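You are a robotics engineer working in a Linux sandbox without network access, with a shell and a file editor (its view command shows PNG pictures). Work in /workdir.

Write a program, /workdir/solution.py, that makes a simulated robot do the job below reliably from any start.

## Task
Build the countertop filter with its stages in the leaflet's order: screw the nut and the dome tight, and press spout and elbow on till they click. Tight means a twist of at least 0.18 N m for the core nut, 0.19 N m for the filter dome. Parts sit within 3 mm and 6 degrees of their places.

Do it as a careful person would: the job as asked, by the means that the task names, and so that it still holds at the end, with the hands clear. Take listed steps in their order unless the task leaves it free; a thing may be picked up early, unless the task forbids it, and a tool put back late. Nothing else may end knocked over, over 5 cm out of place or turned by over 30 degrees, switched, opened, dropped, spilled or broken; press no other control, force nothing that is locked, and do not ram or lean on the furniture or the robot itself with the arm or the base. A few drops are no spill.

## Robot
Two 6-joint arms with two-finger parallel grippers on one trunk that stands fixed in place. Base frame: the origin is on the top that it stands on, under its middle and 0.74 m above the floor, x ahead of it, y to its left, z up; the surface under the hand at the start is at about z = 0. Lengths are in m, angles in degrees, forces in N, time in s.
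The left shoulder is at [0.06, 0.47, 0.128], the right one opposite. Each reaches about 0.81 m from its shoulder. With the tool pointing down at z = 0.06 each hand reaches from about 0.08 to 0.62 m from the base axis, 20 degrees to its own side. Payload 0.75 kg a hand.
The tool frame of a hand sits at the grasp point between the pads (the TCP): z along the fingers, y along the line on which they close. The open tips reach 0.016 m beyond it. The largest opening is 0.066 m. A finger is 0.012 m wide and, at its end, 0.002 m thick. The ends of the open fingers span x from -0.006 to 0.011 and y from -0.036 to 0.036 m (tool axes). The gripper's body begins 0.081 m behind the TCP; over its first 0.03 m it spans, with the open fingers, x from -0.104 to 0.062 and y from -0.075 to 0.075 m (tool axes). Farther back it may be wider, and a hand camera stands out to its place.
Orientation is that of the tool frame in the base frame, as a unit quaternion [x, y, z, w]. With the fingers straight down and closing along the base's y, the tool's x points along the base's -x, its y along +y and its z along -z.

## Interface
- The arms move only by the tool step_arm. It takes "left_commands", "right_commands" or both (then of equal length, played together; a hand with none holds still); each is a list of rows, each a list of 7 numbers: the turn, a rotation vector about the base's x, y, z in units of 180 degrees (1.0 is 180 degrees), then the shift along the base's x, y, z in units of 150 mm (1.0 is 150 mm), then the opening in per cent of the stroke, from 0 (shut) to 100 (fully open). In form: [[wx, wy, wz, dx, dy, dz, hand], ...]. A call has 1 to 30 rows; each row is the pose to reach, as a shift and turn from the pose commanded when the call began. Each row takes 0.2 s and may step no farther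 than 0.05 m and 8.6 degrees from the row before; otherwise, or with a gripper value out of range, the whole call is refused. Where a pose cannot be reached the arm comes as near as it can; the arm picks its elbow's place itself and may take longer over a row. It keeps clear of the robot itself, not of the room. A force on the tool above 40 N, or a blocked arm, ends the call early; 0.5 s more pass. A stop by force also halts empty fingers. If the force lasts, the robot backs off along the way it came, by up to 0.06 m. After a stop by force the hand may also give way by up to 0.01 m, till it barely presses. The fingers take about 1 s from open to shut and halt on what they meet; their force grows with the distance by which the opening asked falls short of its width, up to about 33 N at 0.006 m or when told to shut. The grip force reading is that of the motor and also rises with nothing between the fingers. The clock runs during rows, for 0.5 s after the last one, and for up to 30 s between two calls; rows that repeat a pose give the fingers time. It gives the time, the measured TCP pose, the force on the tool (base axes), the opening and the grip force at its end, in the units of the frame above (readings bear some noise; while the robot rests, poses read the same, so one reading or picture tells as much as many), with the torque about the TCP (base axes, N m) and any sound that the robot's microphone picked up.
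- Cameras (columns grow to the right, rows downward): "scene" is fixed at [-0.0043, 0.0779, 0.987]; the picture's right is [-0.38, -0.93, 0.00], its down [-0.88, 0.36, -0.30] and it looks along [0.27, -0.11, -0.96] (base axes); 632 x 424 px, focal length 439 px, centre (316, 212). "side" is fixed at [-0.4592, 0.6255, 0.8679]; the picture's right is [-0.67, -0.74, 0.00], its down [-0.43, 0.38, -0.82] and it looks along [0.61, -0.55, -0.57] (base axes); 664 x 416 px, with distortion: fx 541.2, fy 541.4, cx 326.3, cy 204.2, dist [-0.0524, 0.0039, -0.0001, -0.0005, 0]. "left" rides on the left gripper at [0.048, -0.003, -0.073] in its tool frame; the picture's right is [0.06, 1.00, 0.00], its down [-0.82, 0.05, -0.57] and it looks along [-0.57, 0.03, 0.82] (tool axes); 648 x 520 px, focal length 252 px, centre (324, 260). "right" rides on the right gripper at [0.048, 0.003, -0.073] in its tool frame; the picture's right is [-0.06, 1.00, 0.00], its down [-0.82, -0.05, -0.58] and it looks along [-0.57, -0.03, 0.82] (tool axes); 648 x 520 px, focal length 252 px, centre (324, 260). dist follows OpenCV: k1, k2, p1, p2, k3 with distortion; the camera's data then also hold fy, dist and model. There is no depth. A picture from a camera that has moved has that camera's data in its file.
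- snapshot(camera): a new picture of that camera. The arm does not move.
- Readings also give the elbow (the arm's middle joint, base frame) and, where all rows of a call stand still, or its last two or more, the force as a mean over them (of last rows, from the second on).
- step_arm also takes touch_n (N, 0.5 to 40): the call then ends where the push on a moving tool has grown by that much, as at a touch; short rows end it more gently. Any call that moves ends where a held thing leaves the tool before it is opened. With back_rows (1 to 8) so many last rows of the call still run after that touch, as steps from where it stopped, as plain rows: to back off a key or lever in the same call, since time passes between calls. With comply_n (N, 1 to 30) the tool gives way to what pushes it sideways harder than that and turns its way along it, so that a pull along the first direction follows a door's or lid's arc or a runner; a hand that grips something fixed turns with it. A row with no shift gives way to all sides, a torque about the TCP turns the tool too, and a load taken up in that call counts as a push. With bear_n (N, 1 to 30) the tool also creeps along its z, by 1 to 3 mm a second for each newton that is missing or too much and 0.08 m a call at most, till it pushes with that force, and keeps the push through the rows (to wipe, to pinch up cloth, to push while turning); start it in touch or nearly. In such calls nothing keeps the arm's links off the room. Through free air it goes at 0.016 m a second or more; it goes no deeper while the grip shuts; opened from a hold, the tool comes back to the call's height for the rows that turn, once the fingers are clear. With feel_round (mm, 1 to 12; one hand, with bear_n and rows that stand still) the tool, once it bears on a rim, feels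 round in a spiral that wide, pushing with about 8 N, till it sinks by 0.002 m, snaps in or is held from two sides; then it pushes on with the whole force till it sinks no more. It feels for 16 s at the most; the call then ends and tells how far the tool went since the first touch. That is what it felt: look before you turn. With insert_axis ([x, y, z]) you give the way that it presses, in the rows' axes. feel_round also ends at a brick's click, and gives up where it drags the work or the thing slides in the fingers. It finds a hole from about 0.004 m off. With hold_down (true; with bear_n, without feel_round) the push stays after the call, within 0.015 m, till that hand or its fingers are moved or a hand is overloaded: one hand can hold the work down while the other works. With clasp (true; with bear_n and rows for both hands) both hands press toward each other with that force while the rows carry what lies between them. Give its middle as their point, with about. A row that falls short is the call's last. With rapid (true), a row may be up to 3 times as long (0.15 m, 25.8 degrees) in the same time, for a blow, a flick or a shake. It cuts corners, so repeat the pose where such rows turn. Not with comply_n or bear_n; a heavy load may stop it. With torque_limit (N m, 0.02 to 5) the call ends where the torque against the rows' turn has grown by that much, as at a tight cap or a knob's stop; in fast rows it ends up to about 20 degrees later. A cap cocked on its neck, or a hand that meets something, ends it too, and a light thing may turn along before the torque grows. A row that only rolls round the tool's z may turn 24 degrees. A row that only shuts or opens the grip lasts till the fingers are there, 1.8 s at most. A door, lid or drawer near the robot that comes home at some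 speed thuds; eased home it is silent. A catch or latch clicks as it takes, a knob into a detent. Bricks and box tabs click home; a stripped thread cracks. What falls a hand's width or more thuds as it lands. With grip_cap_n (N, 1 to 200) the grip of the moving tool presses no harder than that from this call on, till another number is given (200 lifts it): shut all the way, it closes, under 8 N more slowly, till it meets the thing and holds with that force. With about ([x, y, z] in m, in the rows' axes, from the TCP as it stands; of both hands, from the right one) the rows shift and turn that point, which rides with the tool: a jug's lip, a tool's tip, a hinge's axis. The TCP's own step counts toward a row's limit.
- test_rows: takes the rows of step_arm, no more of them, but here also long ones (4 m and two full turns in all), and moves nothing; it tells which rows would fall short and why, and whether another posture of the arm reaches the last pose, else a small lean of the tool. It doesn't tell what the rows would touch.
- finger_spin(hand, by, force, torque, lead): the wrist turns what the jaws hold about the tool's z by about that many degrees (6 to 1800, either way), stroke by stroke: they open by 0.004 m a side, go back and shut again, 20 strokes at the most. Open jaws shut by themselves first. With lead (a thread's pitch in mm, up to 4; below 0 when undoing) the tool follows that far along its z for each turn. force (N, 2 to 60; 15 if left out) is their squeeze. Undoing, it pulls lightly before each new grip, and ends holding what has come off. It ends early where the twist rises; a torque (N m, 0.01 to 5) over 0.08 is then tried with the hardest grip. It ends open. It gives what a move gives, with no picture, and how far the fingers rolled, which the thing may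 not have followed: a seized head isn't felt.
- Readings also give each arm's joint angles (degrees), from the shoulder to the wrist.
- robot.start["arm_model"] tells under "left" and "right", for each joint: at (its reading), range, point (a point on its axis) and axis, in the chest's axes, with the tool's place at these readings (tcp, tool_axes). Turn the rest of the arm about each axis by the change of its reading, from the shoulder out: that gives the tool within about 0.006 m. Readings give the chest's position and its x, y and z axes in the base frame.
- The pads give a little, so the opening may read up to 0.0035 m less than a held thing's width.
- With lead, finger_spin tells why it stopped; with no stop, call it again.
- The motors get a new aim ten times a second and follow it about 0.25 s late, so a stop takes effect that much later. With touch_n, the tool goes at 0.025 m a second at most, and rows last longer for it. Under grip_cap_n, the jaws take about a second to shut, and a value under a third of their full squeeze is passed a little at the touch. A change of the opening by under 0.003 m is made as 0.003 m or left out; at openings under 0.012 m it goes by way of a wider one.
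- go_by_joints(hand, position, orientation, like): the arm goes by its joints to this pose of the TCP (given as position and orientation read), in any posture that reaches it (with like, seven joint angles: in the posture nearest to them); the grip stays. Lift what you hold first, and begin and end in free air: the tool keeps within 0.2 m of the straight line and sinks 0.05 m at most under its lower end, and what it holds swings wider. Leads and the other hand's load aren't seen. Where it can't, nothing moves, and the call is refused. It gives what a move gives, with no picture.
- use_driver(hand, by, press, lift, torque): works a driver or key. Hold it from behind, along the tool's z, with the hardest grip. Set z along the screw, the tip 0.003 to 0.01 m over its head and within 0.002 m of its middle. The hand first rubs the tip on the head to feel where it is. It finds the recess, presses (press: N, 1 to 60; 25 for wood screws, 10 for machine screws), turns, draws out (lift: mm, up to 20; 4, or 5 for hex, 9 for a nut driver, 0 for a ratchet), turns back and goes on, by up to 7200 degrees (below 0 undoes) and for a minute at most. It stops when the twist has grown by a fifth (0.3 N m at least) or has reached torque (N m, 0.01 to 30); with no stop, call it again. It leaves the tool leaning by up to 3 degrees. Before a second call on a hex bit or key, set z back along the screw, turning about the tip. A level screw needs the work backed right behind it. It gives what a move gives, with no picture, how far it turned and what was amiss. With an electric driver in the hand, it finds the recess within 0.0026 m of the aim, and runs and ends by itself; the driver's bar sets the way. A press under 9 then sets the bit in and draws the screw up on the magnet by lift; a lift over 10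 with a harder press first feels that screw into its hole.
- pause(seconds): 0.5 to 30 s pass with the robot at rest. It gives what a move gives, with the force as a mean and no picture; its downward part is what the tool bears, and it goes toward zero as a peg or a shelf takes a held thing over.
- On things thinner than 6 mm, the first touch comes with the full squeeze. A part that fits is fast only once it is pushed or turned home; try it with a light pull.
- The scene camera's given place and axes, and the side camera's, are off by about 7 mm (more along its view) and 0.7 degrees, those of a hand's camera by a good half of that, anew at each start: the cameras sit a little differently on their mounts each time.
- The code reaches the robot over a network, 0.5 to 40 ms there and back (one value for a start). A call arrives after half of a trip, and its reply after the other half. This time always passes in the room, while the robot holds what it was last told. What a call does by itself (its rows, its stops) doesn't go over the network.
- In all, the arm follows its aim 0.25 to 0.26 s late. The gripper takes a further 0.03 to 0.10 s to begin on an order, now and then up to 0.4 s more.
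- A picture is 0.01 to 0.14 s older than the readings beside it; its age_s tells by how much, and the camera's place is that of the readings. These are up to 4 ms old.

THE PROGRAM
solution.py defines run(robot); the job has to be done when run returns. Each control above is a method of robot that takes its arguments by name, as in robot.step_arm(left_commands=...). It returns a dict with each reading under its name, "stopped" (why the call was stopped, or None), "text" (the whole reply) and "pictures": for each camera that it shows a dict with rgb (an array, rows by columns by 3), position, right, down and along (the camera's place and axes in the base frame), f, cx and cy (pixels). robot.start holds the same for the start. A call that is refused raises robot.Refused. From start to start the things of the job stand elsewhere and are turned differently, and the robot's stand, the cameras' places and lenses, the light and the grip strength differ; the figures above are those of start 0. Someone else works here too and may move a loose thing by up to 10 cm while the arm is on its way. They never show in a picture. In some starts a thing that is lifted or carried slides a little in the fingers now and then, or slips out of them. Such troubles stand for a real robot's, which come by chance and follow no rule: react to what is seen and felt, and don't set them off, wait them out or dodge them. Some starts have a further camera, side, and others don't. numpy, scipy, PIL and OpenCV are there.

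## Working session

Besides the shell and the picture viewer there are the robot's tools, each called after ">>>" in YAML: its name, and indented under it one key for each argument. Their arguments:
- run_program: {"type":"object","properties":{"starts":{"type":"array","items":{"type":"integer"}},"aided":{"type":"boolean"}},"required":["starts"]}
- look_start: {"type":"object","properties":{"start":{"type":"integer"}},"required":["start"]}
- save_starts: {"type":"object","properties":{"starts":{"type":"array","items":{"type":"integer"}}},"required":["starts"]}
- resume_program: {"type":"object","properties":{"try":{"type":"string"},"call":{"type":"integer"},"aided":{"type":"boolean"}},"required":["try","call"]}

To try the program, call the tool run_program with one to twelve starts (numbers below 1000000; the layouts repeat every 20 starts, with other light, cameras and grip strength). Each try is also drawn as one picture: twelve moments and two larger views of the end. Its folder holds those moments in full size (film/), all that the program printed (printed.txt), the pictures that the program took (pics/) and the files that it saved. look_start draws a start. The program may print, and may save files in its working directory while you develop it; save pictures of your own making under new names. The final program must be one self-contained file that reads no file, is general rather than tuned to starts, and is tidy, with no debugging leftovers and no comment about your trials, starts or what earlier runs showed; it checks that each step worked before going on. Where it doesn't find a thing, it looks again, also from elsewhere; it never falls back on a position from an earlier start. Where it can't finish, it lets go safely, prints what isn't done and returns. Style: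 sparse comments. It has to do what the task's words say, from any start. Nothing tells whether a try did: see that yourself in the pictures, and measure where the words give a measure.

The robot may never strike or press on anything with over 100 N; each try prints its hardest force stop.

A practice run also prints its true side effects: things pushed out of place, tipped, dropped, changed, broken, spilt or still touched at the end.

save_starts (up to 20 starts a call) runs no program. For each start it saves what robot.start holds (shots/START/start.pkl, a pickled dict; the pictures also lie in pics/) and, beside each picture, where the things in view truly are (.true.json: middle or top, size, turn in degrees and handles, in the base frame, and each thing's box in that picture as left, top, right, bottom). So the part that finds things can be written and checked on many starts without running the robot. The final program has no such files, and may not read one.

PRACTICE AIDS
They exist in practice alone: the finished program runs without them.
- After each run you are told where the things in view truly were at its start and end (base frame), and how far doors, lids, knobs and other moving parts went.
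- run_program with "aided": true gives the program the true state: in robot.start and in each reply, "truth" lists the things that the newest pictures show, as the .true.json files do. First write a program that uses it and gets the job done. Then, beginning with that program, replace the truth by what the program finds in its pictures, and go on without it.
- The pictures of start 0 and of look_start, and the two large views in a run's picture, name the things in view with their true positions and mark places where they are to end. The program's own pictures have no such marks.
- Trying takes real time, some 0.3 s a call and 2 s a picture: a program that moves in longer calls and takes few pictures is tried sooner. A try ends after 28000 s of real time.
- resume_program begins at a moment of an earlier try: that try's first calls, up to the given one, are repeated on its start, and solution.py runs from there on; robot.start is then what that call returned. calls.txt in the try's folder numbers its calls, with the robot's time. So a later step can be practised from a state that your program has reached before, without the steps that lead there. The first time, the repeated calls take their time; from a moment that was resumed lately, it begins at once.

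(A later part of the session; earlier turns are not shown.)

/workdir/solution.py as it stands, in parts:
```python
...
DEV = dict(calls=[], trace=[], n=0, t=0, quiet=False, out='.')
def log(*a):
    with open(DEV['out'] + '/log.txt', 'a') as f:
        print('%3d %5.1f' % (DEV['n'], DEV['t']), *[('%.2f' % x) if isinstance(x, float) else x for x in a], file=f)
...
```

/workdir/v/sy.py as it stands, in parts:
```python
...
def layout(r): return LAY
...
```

```bash
cd /workdir; cat src/7_*.py src/8_*.py
```

```text
def squared(tube):
    """A tube lies true between the pads, however it was taken."""
    axis = tube[:3, 2]
    tube = frame(PAD, rotation(np.cross(axis, unit(axis * (X + Z))))) @ frame(-PAD) @ tube
    return frame(-transform(tube, (PAD - tube[:3, 3]) @ tube[:3, 2] * Z)[1] * Y) @ tube


# The ways in which the spout may be turned and lean while it is loose.
LEANS = np.concatenate([1.5 * ring * spokes(Z, max(6 * ring, 1)) for ring in range(4)])
STANCES = (turned(Z, np.arange(0, 360, 2.0))[:, None] @ turned(LEANS, 1.0)).reshape(-1, 4, 4)


def fit_spout(seen, shape, stances):
    """The pose that fits all views best, and its lead over others in which the hook points elsewhere."""
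    results = []
    for stance in stances:
        fits = [Fit(view, shape, foot @ stance, spread((1, 1, 2), 1), foot @ stance) for view, foot in seen]
        hooks = [Fit(view, HOOK, fit.pose, spread(0.05, 0.05), fit.pose) for (view, _), fit in zip(seen, fits)]
        whole, hook = (np.mean([fit.quality * fit.count for fit in some]) for some in (fits, hooks))
        yaws = wrap(heading(np.array([fit.pose[:, 0] for fit in fits])) - heading(fits[-1].pose[:, 0]))
        merit = whole / 165 + hook / len(HOOK.edges) / 2 - yaws.std() / 50
        results.append((merit, hook / len(HOOK.edges), fits[-1].pose @ turned(Z, yaws.mean())))
        results[-1] += (fits,)  #D
    merit, hook, pose = max(results, key=lambda result: result[0])[:3]
    fits = max(results, key=lambda result: result[0])[3]  #D
    rival = max((other[0] for other in results if angle(other[2][:3, 0], pose[:3, 0]) > 3.5), default=0)
    note('spot spout', seen[-1][0], fits[-1], 'hook %.2f lead %.2f' % (hook, merit - rival), heading(np.array([f.pose[:, 0] for f in fits])))  #D
    return pose if hook > 0.55 else None, merit - rival


class Scene(Bench):
    """Finds things in the pictures."""

    def assembly(self):
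        shape = Shape().add(BASE)
        for part in self.built:
            shape.add(part.shape, part.seat)
        return shape

    def survey(self):
        """Finds the base and the loose parts with the scene camera."""
        for arm in self.arms.values():
            self.park(arm)
        view = View(self.robot.snapshot(camera='scene')['pictures']['scene'])
        low, high = np.array([0.08, -0.55]), np.array([0.55, 0.55])
        if self.base is None:
            guesses = [pose for _, pose in scan(view, BASE, low, high, 0, ALL_ROUND, 0.005, 1)]
        else:
            centre, yaws = self.base[:2, 3], heading(self.base[:, 0]) + np.arange(-60, 61, 10)
            guesses = [self.base] + [pose for shape in (BASE, self.assembly())
                                     for _, pose in scan(view, shape, centre - 0.13, centre + 0.13, 0, yaws, 0.005, 1)]
        fits = [refine(view, self.assembly(), guess, spread((0.1, 0.1, 4), (3, 3, 0.1))) for guess in guesses]
        if not fits:
            raise Trouble('the base is not to be seen')
        self.base = levelled(max(fits, key=lambda fit: fit.quality).pose)
        log('base', 1000 * self.base[:3, 3], heading(self.base[:, 0]), [round(float(f.quality), 2) for f in fits])  #D
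        mask(view, placed(BASE_BULK, self.base))
        for part in self.mounted:
            mask(view, placed(part.bulk, self.where(part)))
        for part in (DOME, *STAGES, ELBOW, SEAL, NUT, PLATE):
            if part not in self.mounted and part is not self.held:
                yaws = [0] if part.round else np.arange(0, 360, 45)
                for score, pose in scan(view, part.shape, low, high, part.rests, yaws, 0.003, 1):
                    self.places[part] = pose
                    mask(view, placed(part.bulk, pose))
                    log(part.name, 1000 * pose[:2, 3], float(score))  #D
        self.far = self.far or max(pose[0, 3] for pose in self.places.values()) + 0.07

    def calibrate(self, arm):
        arm.opening = FULL_OPENING
        arm.find_mount()
        shape, place, sightings = self.assembly(), self.base[:3, 3], []
        for side, lean, reach, roll in ((0, 15, 0.31, 0), (0, 15, 0.29, 60), (0, 15, 0.29, -60), (45, 30, 0.26, 20),
                                        (-45, 30, 0.26, -20), (0, 45, 0.22, 0), (0, 25, 0.25, 0)):
            try:
                view = self.look_at(arm, place + 0.03 * Z, side, lean, reach, roll)
            except Trouble as trouble:
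                log(trouble)  #D
                continue
            rough = spread((3, 3, 5), (20, 20, 8)) if len(sightings) < 3 else spread(1.2, 5)
            fit = refine(view, shape, self.base, rough, 4000, 3)
            note('base', view, fit)  #D
            if fit.quality > 0.5:
                sightings.append((view, fit))
                self.base, misfits = arm.calibrate(sightings, place)
        if len(sightings) < 4 or misfits.max() > 16:
            raise Trouble(f'the {arm.side} camera does not show the base where it should be')
        arm.calibrated = True

    def see_base(self, view, level=0.0):
        """Measures the base, so that its axis is truest at this height."""
        fit = locate(view, self.assembly(), self.base, spread((0.3, 0.3, 1.5), (3, 3, 1)), spread((0.3, 0.3, 12), (8, 8, 1)))
        note('base', view, fit, 'moved', 1000 * gap(self.base, fit.pose)[3:])  #D
        if fit.quality < 0.42:
            raise Trouble('the base is not where it was')
        self.base = raised(levelled(fit.pose @ frame(level * Z)), -level)

    def see_held(self, arm, view):
        """Measures how the part sits in the fingers, and leaves it out of the picture."""
        part, place, masked = self.held, view.place, view.free
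        if part.round:
            pad, shape, grasp = frame(PAD), part.shape, self.grasp
            near, far = spread(3, 2), spread(12, 5)
        else:
            shape, grasp = part.top, self.taken
            pad = frame(PAD) @ turned(Y, heading((grasp @ part.tube)[[2, 0], 2]))
            roll, slide = (0.01, 3) if part is SPOUT else (0.5 if self.firm else 2.5, 1.2)
            near, far = spread((0.4, 2, roll), (0.8, 0.3, slide)), spread((0.4, 10, 2 * roll), (2.5, 0.3, 2.7 * slide))
        view.free = masked if part is SPOUT else view.bare
        view.place, shape = inverse(pad) @ arm.mount, Shape(shape.roughness).add(shape, inverse(pad) @ grasp)
        fit = locate(view, shape, np.eye(4), near, far, 2 if part.round else 1)
        note('held', view, fit, 'turned', np.degrees(gap(np.eye(4), fit.pose)[:3]))  #D
        if fit.quality < 0.45:
            raise Trouble(f'the {part.name} is not to be seen in the hand')
        self.grasp = pad @ fit.pose @ inverse(pad) @ grasp
        if np.abs(gap(np.eye(4), fit.pose) / near).max() > 4:
            self.taken = self.grasp
        view.place, view.free = place, masked
        mask(view, placed(part.bulk, arm.tool @ self.grasp))

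    def see_seated(self, view, part, least=0.5):
        """Measures the base, and the part on it; returns how far that is above its seat."""
        whole = view.free.copy()
        mask(view, placed(part.bulk, self.where(part)))
        self.see_base(view)
        view.free, guess = whole, self.where(part)
        if part.round:
            guess = raised(self.base @ part.seat, self.mounted[part][2, 3] - part.level)
        tilt, yaw = 0.02 if part.pitch else 5 if part is SEAL else 1.5, 4 if part is ELBOW else 0.01
        if part is SPOUT:
            fit, least = refine(view, part.top, guess, spread((1.5, 1.5, 0.01), (0.7, 0.7, 1.2))), least - 0.1
        else:
            near = spread((tilt, tilt, yaw), (1.5, 1.5, 3))
            fit = locate(view, part.top, guess, near, 3 * near)
        off = gap(self.base @ part.seat, fit.pose)
        note('seated', view, fit, 'off', 1000 * off[3:], np.degrees(off[:3]))  #D
        if fit.quality < least or fit.colour < 0.12 or np.linalg.norm(off[3:5]) > 0.008 or off[5] < -0.006:
            raise Trouble(f'the {part.name} is not to be seen on the base')
        self.mounted[part] = inverse(self.base) @ fit.pose
        return off[5]

    def seek(self, arm, part):
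        """Looks, from several sides, whether a part that has left the hand is on its seat or over it."""
        heights = np.arange(0, part.entry + 0.002 - part.level, 0.002)[:, None] * Z
        self.mounted.pop(part, None)
        for side in (0, 50, -50):
            try:
                middle = transform(self.base @ part.seat, part.height / 2 * Z)
                view = self.look_at(arm, middle, side, 25, 0.27 + part.height / 4)
                poses = frame(heights) @ part.seat
                self.mounted[part] = poses[match(view, part.top, self.base @ poses, 0.002).argmax()]
                self.see_seated(view, part, 0.6)
                self.places.pop(part, None)
                return
            except Trouble as trouble:
                log('   seek:', trouble)  #D
                self.mounted.pop(part, None)

    def spot(self, view, part, reach):
        """Looks for a loose part within reach of where it was. Returns whether it is there."""
        centre, yaws = self.places[part][:2, 3], [0] if part.round else np.arange(0, 360, 15)
        for _, pose in scan(view, part.shape, centre - reach, centre + reach, part.rests, yaws, 0.003, 2):
            fit = refine(view, part.shape, pose, spread((0.5, 0.5, 0.01 if part.round else 8), (3, 3, 2)))
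            note('spot ' + part.name, view, fit)  #D
            if fit.quality > 0.5 and fit.colour > (0.1 if part is ELBOW else 0.25):
                self.places[part] = levelled(fit.pose)
                return True
        return False

    def spot_foot(self, view, foot):
        """Where the spout's foot is: on the base, or in a socket near this place."""
        if SPOUT in self.mounted:
            self.see_base(view)
            return transform(self.base, SPOUT.seat[:3, 3] + 0.001 * Z)
        for _, pose in scan(view, SOCKET, foot[:2] - 0.16, foot[:2] + 0.16, SPOUT.rests, [0], 0.003, 3):
            if (fit := refine(view, SOCKET, pose, spread((0.3, 0.3, 0.01), (3, 3, 1)))).quality > 0.6:
                return fit.pose[:3, 3]
        raise Trouble('the spout is not to be seen')

    def see_spout(self, arm):
        """Looks from several sides, till the pictures together leave no doubt about the way the hook points.

        The spout is too thin for the scene camera. Loose, it stands among the parts that go on last.
        """
        if SPOUT in (*self.places, *self.mounted):
            foot = self.where(SPOUT)[:3, 3]
        else:
            near = [pose for part, pose in self.places.items() if part in (PLATE, NUT, DOME, ELBOW)]
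            foot = np.mean(near or [self.taken_from], axis=0)[:3, 3]
        dome = placed(DOME.bulk, self.where(DOME)) if DOME in (*self.places, *self.mounted) else ()
        shape = SPOUT.shape if SPOUT in self.mounted else SOCKETED
        seen, scores, pose = [], 0, None
        for side, lean in ((-20, 25), (20, 25), (-50, 30), (50, 30), (0, 10), (0, 40)):
            try:
                view = self.look_at(arm, foot + 0.11 * Z, side, lean, 0.26, past=dome)
                foot = self.spot_foot(view, foot)
            except Trouble as trouble:
                log('   see spout:', trouble)  #D
                continue
            seen.append((view, frame(foot)))
            scores += match(view, UPPER_SPOUT, frame(foot) @ STANCES, 0.002, 120)
            if len(seen) > 1:
                pose, lead = fit_spout(seen, shape, STANCES[np.argsort(-scores)[:30]])
                if pose is not None and lead > 0.1 - 0.02 * len(seen):
                    break
        if pose is None:
            raise Trouble('the spout is not to be seen')
        if SPOUT in self.mounted:
            self.mounted[SPOUT] = inverse(self.base) @ pose
        else:
            self.places[SPOUT] = pose

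    def inspect(self, arm, part):
        """Looks over the part and its neighbours before the hand goes down among them."""
        if part not in self.places:
            raise Trouble(f'the {part.name} is not to be seen')
        arm.opening = FULL_OPENING
        target = self.places[part][:3, 3]
        view = self.look_at(arm, target + part.height / 3 * Z, 0, 15, 0.27 + part.height / 4)
        for other, pose in list(self.places.items()):
            shown = view.free[view.index(view.project(pose[:3, 3] + other.height / 3 * Z))]
            if other is not SPOUT and (other is part or shown and np.linalg.norm(pose[:3, 3] - target) < 0.2):
                if not (self.spot(view, other, 0.018) or self.spot(view, other, 0.13)) and other is part:
                    raise Trouble(f'the {part.name} is not where it was')


SHOULDER = 0.148

# Where the arm cannot put a plug on the right way round, it may put it on turned by so much, at this cost.
ASKEW, ASKEW_COST = np.array([0, 20, -20, 40, -40]), np.array([0, 4, 4, 5, 5])

# Where a seat may truly be, about the place at which it is seen.
SPOTS = 0.0005 * np.mgrid[-7:8, -7:8, 0:1].reshape(3, -1).T


def bell(offsets, width):
    return np.exp(-0.5 * (offsets ** 2).sum(-1) / width ** 2)


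class Handling(Scene):
    """Takes parts up and brings them to the base."""

    def cost_at_seat(self, arm, part, holds):
        return self.cost(arm, self.base @ part.seat @ holds, part.width + 0.01, part, part.entry + 0.015 - part.level)

    def plan(self, arm, part):
        """The grasp that suits both the part's place and its seat."""
        holds = part.grasps
        if self.places[part][2, 3] < 0.008:
            holds = frame(np.maximum(0.0005 - transform(holds, TIP)[..., 2:], 0) * Z) @ holds
        cost = self.cost(arm, self.places[part] @ holds, part.width + 0.02, part, 0.05) + part.penalty
        if part.round:
            cost += self.cost_at_seat(arm, part, holds).min(1, keepdims=True)
        else:
            cost += (self.cost_at_seat(arm, part, turned(Z, ASKEW) @ holds[:, None]) + ASKEW_COST).min(1)
        log('plan', part.name, np.array(np.unravel_index(cost.argmin(), cost.shape)), part.penalty.flat[cost.argmin()], cost.min())  #D
        if cost.min() > 20:
            raise Trouble(f'there is no room to grasp the {part.name}')
        self.firm = not part.penalty.flat[cost.argmin()]
        return holds.reshape(-1, 4, 4)[cost.argmin()]

    def pick(self, arm, part):
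        self.inspect(arm, part)
        if part is SPOUT:
            self.see_spout(arm)
        shape, sigma = SOCKETED if part is SPOUT else part.shape, spread((1, 1, 4 if part is ELBOW else 0.01), 3)
        for _ in range(4):
            guess, hold = self.places[part], self.plan(arm, part)
            arm.opening = min(part.width + 0.022, FULL_OPENING)
            hover = max(0.022, part.height + 0.008 - transform(hold, TIP)[2])
            self.travel(arm, guess @ (hold @ frame(-0.05 * Z) if part is SPOUT else raised(hold, hover)))
            view = arm.look()
            fit = locate(view, shape, guess, sigma, 3 * sigma)
            note(part.name, view, fit, 'moved', 1000 * gap(guess, fit.pose)[3:])  #D
            if fit.quality < 0.55:
                raise Trouble(f'the {part.name} is not where it was')
            self.places[part] = fit.pose if part is SPOUT else levelled(fit.pose)
            if np.linalg.norm(gap(guess, fit.pose)[3:]) < 0.006:
                break
        if part is not SPOUT:
            arm.settle(self.places[part] @ raised(hold, hover - 0.008), 0.001, 0.004)
        self.taken_from = self.places[part]
        self.close_on(arm, part, hold)
        arm.move(raised(arm.tool, 0.045 if part is SPOUT else 0.025), 0.01, rest=0)
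        if part is SPOUT:
            self.fixtures += placed(SOCKET.solids, self.taken_from)

    def close_on(self, arm, part, hold):
        goal = self.where(part) @ hold
        self.shunned.append(goal)
        if part is SPOUT:
            arm.settle(goal @ frame(-0.04 * Z), 0.0015, 0.004)
            arm.move(goal @ frame(-0.006 * Z), 0.012)
        if arm.lower(goal, 6) > 0.004:
            raise Trouble(f'the fingers are held up above the {part.name}')
        arm.settle(goal, 0.001, 0.002, 1)
        arm.grip(0, part.squeeze)
        if part is SPOUT and arm.width > part.width + 0.003:
            arm.grip(part.width + 0.02)
            arm.move(raised(arm.tool, 0.003), 0.002)
            arm.grip(0, part.squeeze)
        log('gripped', 1000 * arm.width, arm.reply[arm.side + '_gripper_force'])  #D
        if not self.grips(arm, part):
            raise Trouble(f'the fingers did not close on the {part.name}')
        self.held, self.grasp = part, inverse(arm.tool) @ self.where(part)
        if not part.round:
            self.taken = self.grasp = squared(self.grasp @ part.tube) @ inverse(part.tube)
        self.shunned.pop()
        (self.mounted if part in self.mounted else self.places).pop(part)

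    def grips(self, arm, part):
        return arm.opening == 0 and -0.005 < arm.width - part.width < 0.003

    def over(self, level, yaw=0.0):
        """The tool pose that holds the part over its seat at this height, turned by yaw."""
        return raised(self.base @ self.held.seat @ self.hold(yaw), level - self.held.level)

    def hold(self, yaw):
        """The tool's pose at the seat. For a round part, yaw is that of the hand in the room."""
        tool = inverse(self.grasp)
        return turned(Z, yaw - (facing(tool) + heading(self.base[:, 0]) if self.held.round else 0)) @ tool

    def misplaced(self, arm):
        """How far the held part is beside its seat's axis, how high it is above the base, and how much it leans."""
        pose = inverse(self.base) @ arm.tool @ self.grasp
        return np.linalg.norm(pose[:2, 3] - self.held.seat[:2, 3]), pose[2, 3], angle(pose[:3, 2], Z)

    def see_both(self, arm):
        if not self.grips(arm, self.held):
            raise Trouble(f'the {self.held.name} has slipped out of the fingers')
        view = arm.look()
        self.see_held(arm, view)
        self.see_base(view, self.misplaced(arm)[1])
        log('   misplaced', np.array(self.misplaced(arm)) * [1000, 1000, 1])  #D

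    def centre(self, arm, level, yaw, within):
        for _ in range(4):
            arm.settle(self.over(level, yaw), min(within, 0.0008), 0.002)
            self.see_both(arm)
            aside, _, lean = self.misplaced(arm)
            if aside < within and lean < 1.5:
                break

    def approach(self, arm, within):
        """Brings the held part just above what it goes over. Returns the yaw at which it does so."""
        part = self.held
        yaws, extra = (ALL_ROUND, 0) if part.round else (ASKEW, ASKEW_COST)
        yaw = yaws[(self.cost_at_seat(arm, part, self.hold(yaws)) + extra).argmin()]
        tool = self.over(part.entry + 0.015, yaw)
        away = rotate(tool, arm.mount[:3, 3]) if part.round else rotate(self.base, part.seat[:3, 3])
        shares = np.array([1, 0.7, 0.4, 0])
        tools = frame(np.outer(shares, (0.05 if part is DOME else 0.02) * unit(away * FLAT))) @ tool
        self.travel(arm, tools[(self.cost(arm, tools, part.width, part) - 2 * shares).argmin()])
        self.see_both(arm)
        self.centre(arm, part.entry + 0.006, yaw, within)
        checkpoint(self, part.name + ' above', yaw=yaw)  #D
        return yaw

    def thread(self, arm, level, yaw, most, near=0.0035):
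        """Lowers the held part to this height. Where it is held up, it is lifted and tried at the likeliest spot left."""
        part = self.held
        odds, shift = bell(SPOTS, 0.0007 + 0.005 * part.height), ORIGIN
        for tries in range(7):
            if (left := arm.lower(frame(shift) @ self.over(level, yaw), most + tries / 2, 0.004, near)) < near:
                self.base = frame(shift) @ self.base
                return
            missed = ((arm.touch @ self.grasp)[:3, 3] - transform(self.base, part.seat[:3, 3])) * FLAT
            odds *= 1 - 0.9 * bell(SPOTS - missed, 0.0008)
            shift = SPOTS[(bell(SPOTS[:, None] - SPOTS, 0.001) @ odds).argmax()]
            log('   missed', 1000 * missed[:2], 'next', 1000 * shift[:2])  #D
            arm.ease()
            arm.move(raised(arm.tool, 0.006), 0.003)
            if part is not DOME:  # The stages behind its glass would mislead the camera.
                self.see_both(arm)
            arm.settle(frame(shift) @ self.over(level + left + 0.006, yaw), 0.0008, 0.002)
        raise Trouble(f'the {part.name} is held up above its seat')

    def release(self, arm, play=0.012):
        arm.ease()
        part, self.held = self.held, None
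        self.mounted[part] = inverse(self.base) @ arm.tool @ self.grasp
        arm.grip(min(part.width + play, FULL_OPENING))

    def put_back(self, arm, insist=False):
        """Sets the held part down where it came from, unless the pin there keeps it from standing."""
        part, tool = self.held, self.taken_from @ inverse(self.grasp)
        self.travel(arm, raised(tool, 0.04))
        for _ in range(5):
            arm.settle(raised(tool, 0.032 if part is SPOUT else 0.022))
            down = arm.lower(raised(tool, -0.001), 4, 0.005) < 0.005
            arm.ease()
            if down:
                break
        if not (down or insist):
            return arm.move(raised(tool, 0.04), 0.01)
        self.held, self.places[part] = None, self.taken_from
        arm.grip(min(part.width + 0.02, FULL_OPENING))
        self.back_off(arm)

    def back_off(self, arm):
        """Draws the hand back along its fingers; at the end of its reach, less far or leaning."""
        for lean, share in itertools.product((0, -10, -20), (1, 0.8, 0.6)):
            tool = arm.tool @ turned(Y, lean) @ frame(-share * BACK_OFF * Z)
            if arm.solve(tool, arm.joints)[1] > 0:
                return arm.move(tool, 0.015)

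    def come_to(self, arms, part, holds, opening):
        """Brings the best placed arm in front of a part that is on the base. Returns it and its hold."""
        holds = holds.reshape(-1, 4, 4)
        poses = np.array([self.where(part), self.base @ part.seat])[:, None]
        costs = [self.cost(arm, poses @ holds, opening, part, BACK_OFF).max(0) for arm in arms]
        chosen, best = np.unravel_index(np.argmin(costs + np.arange(len(arms))[:, None]), np.shape(costs))
        log('come to', part.name, arms[chosen].side, np.min(costs, 1))  #D
        if costs[chosen][best] > 20:
            raise Trouble(f'there is no room to get at the {part.name}')
        arm = self.take_turn(arms[chosen])
        arm.opening = max(opening, 0.03)
        self.travel(arm, self.where(part) @ holds[best] @ frame(-BACK_OFF * Z))
        self.see_seated(arm.look(), part)
        return arm, holds[best]

    def take_turn(self, arm):
        """Gets the other arm out of the way, and this one ready."""
        self.park(next(other for other in self.arms.values() if other is not arm))
        if not arm.calibrated:
            self.calibrate(arm)
        return arm

    def lift_off(self, arm):
        """Lifts a part well clear of the base. One that is nearly home, or would lift the base too, is left on it."""
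        part, (aside, level, _) = self.held, self.misplaced(arm)
        if aside < 0.004 and level < (SHOULDER - 0.004 if part is SEAL else part.level + 0.007):
            self.release(arm, 0.02)
            self.back_off(arm)
        elif aside < 0.03 and level < part.entry + 0.03:
            tools = raised(arm.tool, part.entry - level + np.array([0.04, 0.03, 0.02, 0.012])[:, None])
            arm.move(tools[np.argmax(arm.solve(tools, arm.joints)[1] > 0)], 0.01)

    def withdraw(self):
        """Gets the hands clear after a step went wrong."""
        for arm in self.arms.values():
            arm.ease()
            if self.held and self.grips(arm, self.held):
                self.lift_off(arm)
                continue
            if self.held and arm.opening == 0:
                if self.misplaced(arm)[0] < 0.01:
                    self.mounted[self.held] = self.held.seat
                self.held = None
            if self.clearance(arm.tool, hand_points(arm.width)) < 0.02:
                arm.grip(min(max(arm.width + 0.012, 0.03), FULL_OPENING))
                self.back_off(arm)
```

```bash
cd /workdir; cat src/9_*.py; cat src/0_dev.txt; cat exp/f1.py
```

```text
SNUG, TIGHT = 0.12, 0.26
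STROKE = 165
ATTEMPTS = 6


class Job(Handling):
    """Each part is put on, and then made fast."""

    def slide_on(self, arm, part):
        yaw = self.approach(arm, 0.0012)
        self.thread(arm, max(SHOULDER - 0.008, part.level), yaw, 7)
        arm.lower(self.over(part.level - 0.0005, yaw), 12, 0.025)
        self.release(arm)
        self.back_off(arm)
        self.see_seated(arm.look(), part)

    def push_on(self, arm, part):
        """The seal is a snug fit. It tips in the fingers if it is pushed before it has entered."""
        yaw = self.approach(arm, 0.0012)
        self.centre(arm, SHOULDER + 0.006, yaw, 0.001)
        self.thread(arm, SHOULDER - 0.003, yaw, 3.5, 0.0016)
        if arm.lower(self.over(SHOULDER - 0.014, yaw), 17, 0.006) < 0.003 and not DEV.get('early'):  #D
            arm.lower(self.over(part.level, yaw), 19, 0.018, 0.011)  #D
        if False:  #D
          if arm.lower(self.over(SHOULDER - 0.014, yaw), 17, 0.006) < 0.003:
            arm.lower(self.over(part.level, yaw), 19, 0.018, 0.011)
        self.release(arm)
        self.back_off(arm)
        self.see_seated(arm.look(), part)

    def press_down(self, arm, part):
        """Presses on a disc with a fingertip on either side of the core, towards its high side, till it is seated."""
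        yaw = facing(arm.tool)
        ahead = rotate(turned(Z, yaw), X)
        for tries in range(7):
            level, lean = self.mounted[part][2, 3], self.where(part)[:3, 2] @ ahead
            if level < part.level + 0.002:
                return
            if tries == 6:
                raise Trouble(f'the {part.name} does not go down')
            tool = pointing(self.base[:3, 3] - np.clip(0.02 * lean, -0.003, 0.003) * ahead, yaw, 38) @ frame(-TIP)
            log('   press', 1000 * level, 'lean %.1f' % np.degrees(lean))  #D
            arm.settle(raised(tool, level + part.height + 0.011), 0.001)
            arm.grip(0.022)
            arm.lower(raised(tool, part.level + part.height - 0.004), 22 + 2 * tries, 0.012, 0)
            self.mounted[part] = frame((transform(arm.tool, TIP)[2] - self.base[2, 3] - part.height) * Z)
            arm.ease()
            arm.opening = 0.05
            self.back_off(arm)
            self.see_seated(arm.look(), part)

    def set_nut(self, arm, part):
        self.thread(arm, part.level + 0.006, self.approach(arm, 0.001), 5)
        self.release(arm, 0.028)

    def set_dome(self, arm, part):
        yaw = self.approach(arm, 0.001)
        self.thread(arm, SHOULDER - 0.014, yaw, 6)
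        arm.lower(self.over(BOSS_TOP + 0.008, yaw), 5, 0.016)
        self.thread(arm, part.level + 0.005, yaw, 6)
        self.release(arm)

    def stand_over(self, arm, part):
        """Brings the axis about which the open hand rolls onto that of the nut or the dome."""
        hold = self.where(part)[:3, 3] * FLAT + (self.base[2, 3] + part.level + part.turning) * Z
        arm.settle(pointing(hold, facing(arm.tool), 0) @ frame(arm.offset * FLAT), 0.0008, 0.003, 0.8)
        arm.relax()

    def turn(self, arm, part, to, step, twist):
        """One stroke clockwise, pushing down so that the base stays put. Returns whether the twist stopped it."""
        opening = arm.opening
        arm.grip(0)
        tell(arm, 'grip')  #D
        if not self.grips(arm, part):
            raise Trouble(f'the fingers did not close on the {part.name}')
        arm.move(arm.tool, push=12 if twist == TIGHT else 9)
        tell(arm, 'push')  #D
        stopped = arm.roll(to, step, torque_limit=twist)
        tell(arm, 'turned')  #D
        arm.relax()
        arm.grip(opening)
        truly(self.robot, arm.side, part.name, 'filter base')  #D
        return 'torque' in (stopped or '')

    def tighten(self, arm, part):
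        """Turns in long strokes till the part seats, then slowly up to the twist."""
        snug = tight = False
        for _ in range(18):
            left = self.see_seated(arm.look(), part)
            self.stand_over(arm, part)
            snug, tight = snug and left < 0.002, tight and left < 0.002
            if tight:
                arm.roll(0)
                arm.move(arm.tool @ turned(Y, -20))
                return self.back_off(arm)
            if not snug or arm.joints[5] > STROKE - 40:
                arm.roll(arm.joints[5] - 180 if snug else -STROKE)
                self.stand_over(arm, part)
            if snug:
                checkpoint(self, part.name + ' snug')  #D
                snug = tight = self.turn(arm, part, arm.joints[5] + 40, 2, TIGHT)
            else:
                snug = self.turn(arm, part, STROKE, 11.5 if left < part.pitch + 0.001 else 23, SNUG)
        raise Trouble(f'the {part.name} does not get tight')

    def plug_on(self, arm, part):
        """The click locks a plug's turn, and the spout's hook is out of sight in the hand: it is left loose at first."""
        yaw = self.approach(arm, 0.001)
        self.thread(arm, part.level + 0.002, yaw, 4)
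        grasp = self.grasp
        self.see_both(arm)
        truly(self.robot, arm.side, part.name, 'filter base')  #D
        _, level, lean = self.misplaced(arm)
        if level > part.level + 0.009 or lean > 18:
            raise Trouble(f'the {part.name} is not on its nipple')
        self.grasp = grasp
        self.set_plug(arm, part, part is ELBOW and self.firm and not yaw)

    def clicked(self):
        return any(arm.clicked for arm in self.arms.values())

    def set_plug(self, arm, part, press):
        if press and not self.clicked():
            arm.lower(self.over(part.level - 0.008), 32, 0.004, 0)
        self.release(arm, 0.02 if part is SPOUT else 0.012)
        self.mounted[part] = upright(part.seat[:3, 3], heading(self.mounted[part][:, 0]))
        self.back_off(arm)
        truly(self.robot, arm.side, part.name, 'filter base')  #D
        self.see_seated(arm.look(), part)
        if self.clearance(arm.tool, hand_points(arm.width)) < 0.015:
            self.back_off(arm)

    def press_top(self, arms, part):
        """Presses with both fingertips, set apart so that the part doesn't turn under them."""
        arm, hold = self.come_to(arms, part, ON_TOP, 0.006)
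        arm.grip(0.006)
        arm.settle(raised(self.where(part) @ hold, 0.006), 0.001)
        arm.lower(raised(self.base @ part.seat @ hold, -0.006), 32, 0.004, 0)
        arm.ease()
        arm.opening = 0.04
        self.back_off(arm)
        truly(self.robot, arm.side, part.name, 'filter base')  #D
        self.see_seated(arm.look(), part)
        return arm

    def press_home(self, arm, part):
        """Turns a loose plug the right way and presses it till it clicks, with either hand."""
        arms = [arm, self.arms['left']]
        for tries in range(4):
            if part is SPOUT:
                self.see_spout(arm)
            askew = abs(heading(self.mounted[part][:, 0]))
            log('askew', askew)  #D
            checkpoint(self, part.name + ' loose')  #D
            if self.clicked():
                if askew > 6:
                    print(f'The {part.name} has clicked, but is turned by {askew:.0f} degrees.')
            elif part is ELBOW and askew < 2.5 + tries / 2:
                arm = self.press_top(arms, part)
            else:
                arm, hold = self.come_to(arms, part, BY_FOOT if part is SPOUT else part.grasps, part.width + 0.02)
                self.close_on(arm, part, hold)
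                arm.settle(self.over(self.misplaced(arm)[1]), 0.001, 0.002)
                self.set_plug(arm, part, part is SPOUT and askew < 12)
            if self.clicked():
                return
        raise Trouble(f'the {part.name} does not click')

    def recover(self, arm, part, attempt):
        """Finds out where things are after a step went wrong."""
        self.withdraw()
        if self.held and attempt == 3 and part is not SPOUT:
            self.put_back(arm)
        self.survey()
        in_doubt = not self.held and (part in self.mounted or attempt > 2)
        if in_doubt and arm.calibrated and not self.clicked():
            self.seek(arm, part)

    def install(self, part):
        arm = self.arms['left' if part in (SEAL, *STAGES) else 'right']
        put_on, make_fast = {
            SEAL: (self.push_on, self.press_down), NUT: (self.set_nut, self.tighten), DOME: (self.set_dome, self.tighten),
            SPOUT: (self.plug_on, self.press_home), ELBOW: (self.plug_on, self.press_home),
        }.get(part, (self.slide_on, self.press_down))
        self.shunned = []
        for hand in self.arms.values():
            hand.clicked = False
        for attempt in range(ATTEMPTS):
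            try:
                if attempt:
                    self.recover(arm, part, attempt)
                self.take_turn(arm)
                if arm.side == 'right' and SPOUT not in (*self.places, *self.mounted, self.held):
                    self.see_spout(arm)
                if part not in self.mounted:
                    if not self.held:
                        checkpoint(self, part.name)  #D
                        self.pick(arm, part)
                    put_on(arm, part)
                elif part.round:
                    self.come_to([arm], part, part.grasps, min(part.width + 0.028, FULL_OPENING))
                make_fast(arm, part)
                self.mounted[part] = part.seat
                return self.built.append(part)
            except Trouble as trouble:
                log('TROUBLE', trouble)  #D
                reason = trouble
        raise reason

    def leave(self):
        """Sets down what is still held, and takes both hands away."""
        for _ in range(2):
            try:
                if len(self.built) < len(PARTS):
                    self.withdraw()
                for arm in self.arms.values():
                    if self.held and self.grips(arm, self.held):
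                        self.put_back(arm, insist=True)
                    self.park(arm)
                return
            except Trouble as trouble:
                print(f'While taking the hands away: {trouble}.')


def run(robot):
    job = Job(robot)
    try:
        job.survey()
        for part in PARTS:
            job.install(part)
    except Trouble as trouble:
        print('Not done:', ', '.join(part.name for part in PARTS if part not in job.built), f'({trouble}).')
    job.leave()


import os, pickle, time
np.set_printoptions(precision=2, suppress=True, linewidth=200)
DEV = dict(calls=[], trace=[], n=0, t=0, quiet=False, out='.')
def log(*a):
    with open(DEV['out'] + '/log.txt', 'a') as f:
        print('%3d %5.1f' % (DEV['n'], DEV['t']), *[('%.2f' % x) if isinstance(x, float) else x for x in a], file=f)
def trace(kind, **k): DEV['trace'].append((kind, k))
def note(tag, view, fit, *a):
    log(tag, 'q %.2f n %d c %.2f' % (fit.quality, fit.count, getattr(fit, 'colour', 0)), 1000 * fit.pose[:3, 3], 'tilt', np.degrees(fit.pose[:2, 2]), 'yaw %.1f' % heading(fit.pose[:, 0]), *a)
    im = np.clip(view.image[..., ::-1], 0, 255).astype(np.uint8).copy(); im[~view.free] //= 2
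    im = cv2.resize(im, None, fx=2, fy=2)
    if id(view) in getattr(fit, 'marks', {}):
        for p, o, g in zip(*fit.marks[id(view)]):
            cv2.circle(im, tuple(map(int, (2 * p + 0.5).round())), 1, (0, 255, 0) if abs(o) < 1 and g > 0.034 else (0, 0, 255), -1)
    os.makedirs(DEV['out'] + '/fits', exist_ok=True)
    cv2.imwrite(DEV['out'] + '/fits/%03d_%s.jpg' % (DEV['n'], tag.replace(' ', '_')), im, [1, 85])
class Recorder:
    def __init__(s, robot):
        s.robot, s.start, s.Refused = robot, robot.start, robot.Refused
        s.keep('start', {}, robot.start)
    def keep(s, name, k, r):
        r = dict(r)
        if 'pictures' in r:
            r['pictures'] = {c: dict(p, rgb=cv2.imencode('.png', p['rgb'], [16, 1])[1]) for c, p in r['pictures'].items()}
        with open('calls.pkl', 'ab') as f: pickle.dump((name, k, r), f)
    def __getattr__(s, name):
        def call(**k):
            DEV['n'] += 1
            r = getattr(s.robot, name)(**k); s.keep(name, k, r)
            DEV['t'] = r.get('t', DEV['t']); DEV['truth'] = r.get('truth', DEV.get('truth'))
            usual = ('stops so far', 'left_', 'right_', 'chest', 't:', 'left joints allow', 'right joints allow', 'taken', 'truth')
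            odd = [l for l in r['text'].split('\n') if l and not l.startswith(usual)]
            if odd and name != 'snapshot': log('      >>', name, odd)
            return r
        return call
class _Out(pickle.Pickler):
    def persistent_id(s, o): return o.name if isinstance(o, Part) else None
class _In(pickle.Unpickler):
    def persistent_load(s, n): return next(p for p in PARTS if p.name == n)
def checkpoint(job, tag, **extra):
    log('=====', tag)
    st = dict(job={k: v for k, v in job.__dict__.items() if k not in ('robot', 'arms')}, n=DEV['n'], extra=extra,
              arms={h: {k: v for k, v in a.__dict__.items() if k != 'robot'} for h, a in job.arms.items()})
    with open(DEV['out'] + '/ck_%03d_%s.pkl' % (DEV['n'], tag.replace(' ', '_')), 'wb') as f: _Out(f).dump(st)
def restore(robot, path):
    st = _In(open(path, 'rb')).load(); job = Job.__new__(Job); job.__dict__.update(st['job']); job.robot = robot; job.arms = {}
    for h, d in st['arms'].items():
        a = job.arms[h] = Arm.__new__(Arm); a.__dict__.update(d); a.robot = robot
    DEV['n'] = st['n']; job.__dict__.setdefault('shunned', [])
    return job, st['extra']
def truly(robot, camera, *names):
    r = robot.snapshot(camera=camera)
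    for t in (r.get('truth') or {}).get('things', []) if isinstance(r.get('truth'), dict) else r.get('truth') or []:
        if any(n in t['name'] for n in names): log('   TRUE', t['name'], t['centre'], 'yaw', t.get('yaw'), 'tilt', t.get('tilt'), t.get('foot_top_z'))
    return r
def layout(robot):
    p = np.array(robot.start['left_position'] + robot.start['right_position'])
    T = robot.start['truth']; T = T.get('things', T) if isinstance(T, dict) else T
    b = next(t for t in T if t['name'] == 'filter base')
    import json
    def base(s):
        J = json.load(open('/workdir/shots/%d/pics/000_scene.true.json' % s)); J = J.get('things', J) if isinstance(J, dict) else J
        return next(t for t in J if t['name'] == 'filter base')['centre']
    return int(np.argmin([np.linalg.norm(np.subtract(base(s), b['centre'])) for s in range(20)]))
def tell(arm, tag):
    log(tag, 1000 * arm.tool[:3, 3], 'tilt', np.degrees(arm.tool[:2, 2]), 'j5 %.1f' % arm.joints[5], arm.force, arm.reply[arm.side + '_ft_torque'], 'w %.1f' % (1000 * arm.width), 'push %.1f' % arm.push)
_run0 = run
def run(robot):
    try: _run0(robot)
    except Exception:
        import traceback; log(traceback.format_exc()); print('CRASH', traceback.format_exc(limit=-1)[-300:])
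```

```bash
cd /workdir; cat tools/build.py tools/sim.py tools/show.sh tools/ed.py; python3 tools/build.py exp/f1.py; time python3 tools/sim.py 3 17 2>&1 | tail -20
```

```text
import sys,glob,re
final='final' in sys.argv; extra=[a for a in sys.argv[1:] if a.endswith('.py')]
files=sorted(glob.glob('/workdir/src/[1-9]_*.py'))
txt=''.join(open(f).read() for f in files)
if final:
    txt=''.join(l for l in txt.splitlines(True) if not l.rstrip().endswith('#D'))
else:
    txt+=open('/workdir/src/0_dev.txt').read()+''.join('\n\n'+open(f).read() for f in extra)
    txt+='''
_run = run
def run(robot):
    t0 = time.process_time()
    try: _run(Recorder(robot))
    finally:
        pickle.dump(DEV['trace'], open('trace.pkl', 'wb')); log('cpu', time.process_time() - t0)
'''
open('/workdir/solution.py','w').write(txt); compile(txt,'solution.py','exec'); print(len(txt.splitlines()),'lines')
# crude dry run: ideal robot with backlash, vision stubbed; only to catch exceptions and bad plans
exec(open('/workdir/tools/dev.py').read())
import traceback
st0=pickle.load(open('/workdir/shots/0/start.pkl','rb'))
PIC={c:dict(p) for c,p in st0['pictures'].items()}
class Sim:
    class Refused(Exception): pass
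    def __init__(s,start):
        s.start=start; s.A={h:Arm(Fake(start),h) for h in('left','right')}
        s.cmd={h:frame(a.reading[:3,3]+0.008*Z,np.diag([-1.,1,-1])) for h,a in s.A.items()}; s.q={h:a.joints for h,a in s.A.items()}; s.qc=dict(s.q); s.w={h:0.066 for h in s.A}; s.t=0; s.text=''
    def reply(s):
        r=dict(t=s.t,stopped='the torque grew' if 'torque' in s.text else None,text=s.text); s.text=''
        for h,a in s.A.items():
            P=a.chain(s.q[h])[0]; j=np.zeros(7); j[a.JOINTS]=s.q[h]
            r.update({h+'_position':P[:3,3],h+'_orientation':Rotation.from_matrix(P[:3,:3]).as_quat(),h+'_joint angles':j,h+'_force':[0,0,0],h+'_ft_torque':[0,0,0],h+'_opening':s.w[h],h+'_gripper_force':0})
        DEV['t']=float(s.t); DEV['n']+=1
        return r
    def step_arm(s,**k):
        for h,a in s.A.items():
            rows=k.get(h+'_commands')
            if rows is None: continue
            assert len(rows)<=30; P0=s.cmd[h]; prev=P0
            for r in np.array(rows):
                P=nudge(P0,np.r_[r[:3]*np.pi,r[3:6]*0.15]); g=gap(prev,P); prev=P
                if np.linalg.norm(g[3:])>0.05 or np.degrees(np.linalg.norm(g[:3]))>(24 if angle(unit(g[:3]),P[:3,2])%180<1 or angle(unit(g[:3]),-P[:3,2])<1 else 8.6): print('REFUSED',g); raise s.Refused('step')
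                s.qc[h]=a.unchain(P,s.qc[h])[0]; qs=s.qc[h]+a.SAG*a.give(s.qc[h]); s.q[h]=np.clip(s.q[h],qs-a.SLACK,qs+a.SLACK)
                assert 0<=r[6]<=100.001
                s.w[h]=r[6]/100*0.066 if r[6]>0 else NOW[0].width-0.001; s.t+=0.2
            s.cmd[h]=P; s.t+=0.6
            if 'torque_limit' in k:
                s.strokes=getattr(s,'strokes',0)+1
                if s.strokes>2: s.text='torque'; JOB[0].mounted[NOW[0]]=NOW[0].seat
                if s.strokes>3: s.strokes=0
            if NOW[0] is ELBOW and not JOB[0].held and abs(rows[-1][6]-100*6/66)<0.1 and len(rows)==1: s.press=1
            elif getattr(s,'press',0) and a.chain(s.q[h])[0][2,3]<0.082: s.text='heard: snap'; s.press=0
            if NOW[0] in (SPOUT,ELBOW) and JOB[0].held and (JOB[0].firm or NOW[0] is SPOUT) and a.chain(s.q[h])[0][2,3]+JOB[0].grasp[2,3]*0 and (JOB[0].arms[h].tool_at(s.q[h])@JOB[0].grasp)[2,3]<0.0295 and np.linalg.norm((JOB[0].arms[h].tool_at(s.q[h])@JOB[0].grasp-JOB[0].base@NOW[0].seat)[:2,3])<0.01: s.text='heard: snap'
        return s.reply()
    def finger_spin(s,**k): s.t+=20; s.text=SPUN; return s.reply()
    def pause(s,**k): return s.reply()
    def snapshot(s,camera):
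        p=dict(PIC[camera])
        if camera in s.A:
            a=s.A[camera]; C=a.chain(s.q[camera])[0]@a.given_mount; p.update(position=C[:3,3],right=C[:3,0],down=C[:3,1],along=C[:3,2])
        return dict(pictures={camera:p},text='',stopped=None)
SPUN='the twist rose to 0.3 N m'
NOW=[SEAL]; JOB=[None]; TR={}
class Fit:
    def __init__(s,views,shape,start,sigma,prior=None,**k):
        s.pose=start; s.quality=.9; s.count=150; s.colour=.8; s.information=np.diag(spread(.1,.3)**-2.)
def search(views,shape,guess,sigma,count=0): return [guess]
def match(views,shape,poses,*a): return np.zeros(len(poses)) if shape is UPPER_SPOUT else -np.linalg.norm(gap(poses,JOB[0].base@SPOUT.seat if SPOUT in JOB[0].mounted else TR[SPOUT]),axis=1)
def scan(view,shape,low,high,height,yaws,step,keep=4):
    for p in PARTS:
        if shape is p.shape or (p is SPOUT and shape is SOCKET): return [(0.6,TR[p])]
    return [(0.6,TR['base'])]
def note(*a): pass
def fit_spout(seen,shape,stances): return (JOB[0].where(SPOUT) if SPOUT in JOB[0].mounted else TR[SPOUT]),1
def truly(*a): pass
def checkpoint(job,tag,**k): log('=====',tag)
Arm.find_mount=lambda s: True
_pick=Job.pick
def pick(s,arm,part): NOW[0]=part; JOB[0]=s; return _pick(s,arm,part)
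Job.pick=pick
_ct=Job.come_to
def come_to(s,*a): s.again=NOW[0] is SPOUT; return _ct(s,*a)
Job.come_to=come_to
for a in sys.argv[1:]:
    if a.endswith('.py'): exec(open(a).read())
for s in [int(a) for a in sys.argv[1:] if a.isdigit()] or range(20):
    T=truth(s); os.system('rm -f /workdir/v/log.txt'); DEV['n']=0; NOW[0]=SEAL
    TR['base']=upright(T['filter base']['centre'][:2]+[0],T['filter base']['yaw'])
    for p in PARTS:
        t=T.get(p.name) or dict(centre=[0.42,0.19,0],yaw=0)
        TR[p]=upright(t['centre'][:2]+[p.rests],t['yaw'])@frame(0.0256*Y if p is SPOUT else 0.009*X if p is ELBOW else ORIGIN)
    t0=time.time(); sim=Sim(pickle.load(open('/workdir/shots/%d/start.pkl'%s,'rb')))
    try: run(sim)
    except Exception: traceback.print_exc(limit=-3)
    L=open('/workdir/v/log.txt').read().split('\n'); os.system('cp /workdir/v/log.txt /workdir/v/sim%d.txt'%s)
    tight=[l[:4]+l.split('margin')[1].split()[0] for l in L if 'margin -' in l]+['D'+L[k+1][:3]+':'+L[k+1].split()[-1] for k,l in enumerate(L) if 'detour' in l]; plans=[l.split()[-1] for l in L if ' plan ' in l]
    print(s,'calls',DEV['n'],'t %.0f'%sim.t,'cpu %.0f'%(time.time()-t0),'tight',tight,'plans',' '.join(plans[-2:]),[l[10:] for l in L if 'TROUBLE' in l][:3],flush=True)
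show () 
{ 
    awk -v a=$2 -v b=$3 '$1>=a && $1<=b' runs/$1/log.txt | grep -v ' cpu\|dome tray' | sed 's/  */ /g; s/\[ /[/g; s/ \]/]/g' | cut -c1-${4:-160}
}
def sub(f,a,b):
    f='/workdir/src/'+[x for x in __import__('os').listdir('/workdir/src') if x.startswith(str(f))][0]
    t=open(f).read(); assert t.count(a)==1,(f,a[:80],t.count(a)); open(f,'w').write(t.replace(a,b))
1849 lines
3 calls 373 t 665 cpu 44 tight ['D332:34', 'D351:39', 'D363:43'] plans 3.07 9.16 []
17 calls 368 t 654 cpu 34 tight ['D340:32'] plans 3.95 3.94 []
real	1m20.265s
user	1m14.615s
sys	0m0.956s
```

```bash
cd /workdir; (python3 tools/sim.py 0 1 2 4 5 6 7 8 9 > v/simA.txt 2>&1; ) ; cat v/simA.txt
```

```text
0 calls 363 t 650 cpu 44 tight ['D319:35', 'D330:29'] plans 6.58 2.15 []
1 calls 380 t 672 cpu 29 tight ['D159:10', 'D312:24', 'D339:19'] plans 6.75 10.69 []
2 calls 370 t 660 cpu 75 tight ['360 -10.1', 'D349:35', 'D360:0.01', 'D360:45'] plans 3.50 5.45 []
4 calls 372 t 658 cpu 55 tight ['D321:23', 'D327:0.01', 'D327:48', 'D338:12'] plans 5.81 2.26 []
5 calls 363 t 650 cpu 43 tight ['D319:42', 'D343:15'] plans 5.96 3.64 []
6 calls 366 t 643 cpu 28 tight ['D346:27'] plans 3.77 8.42 []
7 calls 370 t 658 cpu 28 tight ['D334:26', 'D343:18'] plans 4.26 5.06 []
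8 calls 366 t 652 cpu 36 tight ['D328:43', 'D341:17', 'D357:32', 'D365:27'] plans 9.76 4.36 []
9 calls 360 t 637 cpu 36 tight ['D319:49', 'D341:27'] plans 4.03 2.15 []
```

```bash
cd /workdir; (python3 tools/sim.py 10 11 12 13 14 15 16 18 19 > v/simB.txt 2>&1; ) ; cat v/simB.txt
```

```text
10 calls 366 t 657 cpu 30 tight ['D322:46', 'D346:15'] plans 10.08 2.65 []
11 calls 366 t 645 cpu 63 tight ['D318:0.01', 'D318:37', 'D331:22', 'D340:27'] plans 3.57 3.02 []
12 calls 367 t 656 cpu 49 tight ['D346:41', 'D357:33'] plans 3.39 4.40 []
13 calls 367 t 645 cpu 29 tight ['D316:17', 'D322:30'] plans 7.49 3.43 []
14 calls 380 t 686 cpu 29 tight ['D312:29', 'D353:15'] plans 9.25 3.49 []
15 calls 366 t 646 cpu 29 tight ['D331:23', 'D340:24'] plans 4.04 2.91 []
16 calls 365 t 654 cpu 31 tight ['D319:62', 'D344:15'] plans 6.23 2.33 []
18 calls 367 t 652 cpu 26 tight ['D329:27', 'D341:17', 'D347:28'] plans 4.43 4.17 []
19 calls 371 t 657 cpu 23 tight ['D343:31'] plans 4.79 5.55 []
```

```bash
cd /workdir; cat > exp/f3.py <<'E'
_run0 = run
def run(robot):
    try:
        DEV['early'] = layout(robot) in (4, 9, 15)
        _run0(robot)
    except Exception:
        import traceback; log(traceback.format_exc()); print('CRASH', traceback.format_exc(limit=-1)[-300:])
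E
python3 tools/build.py exp/f3.py; cp -r src src_035
```

```text
1851 lines
```

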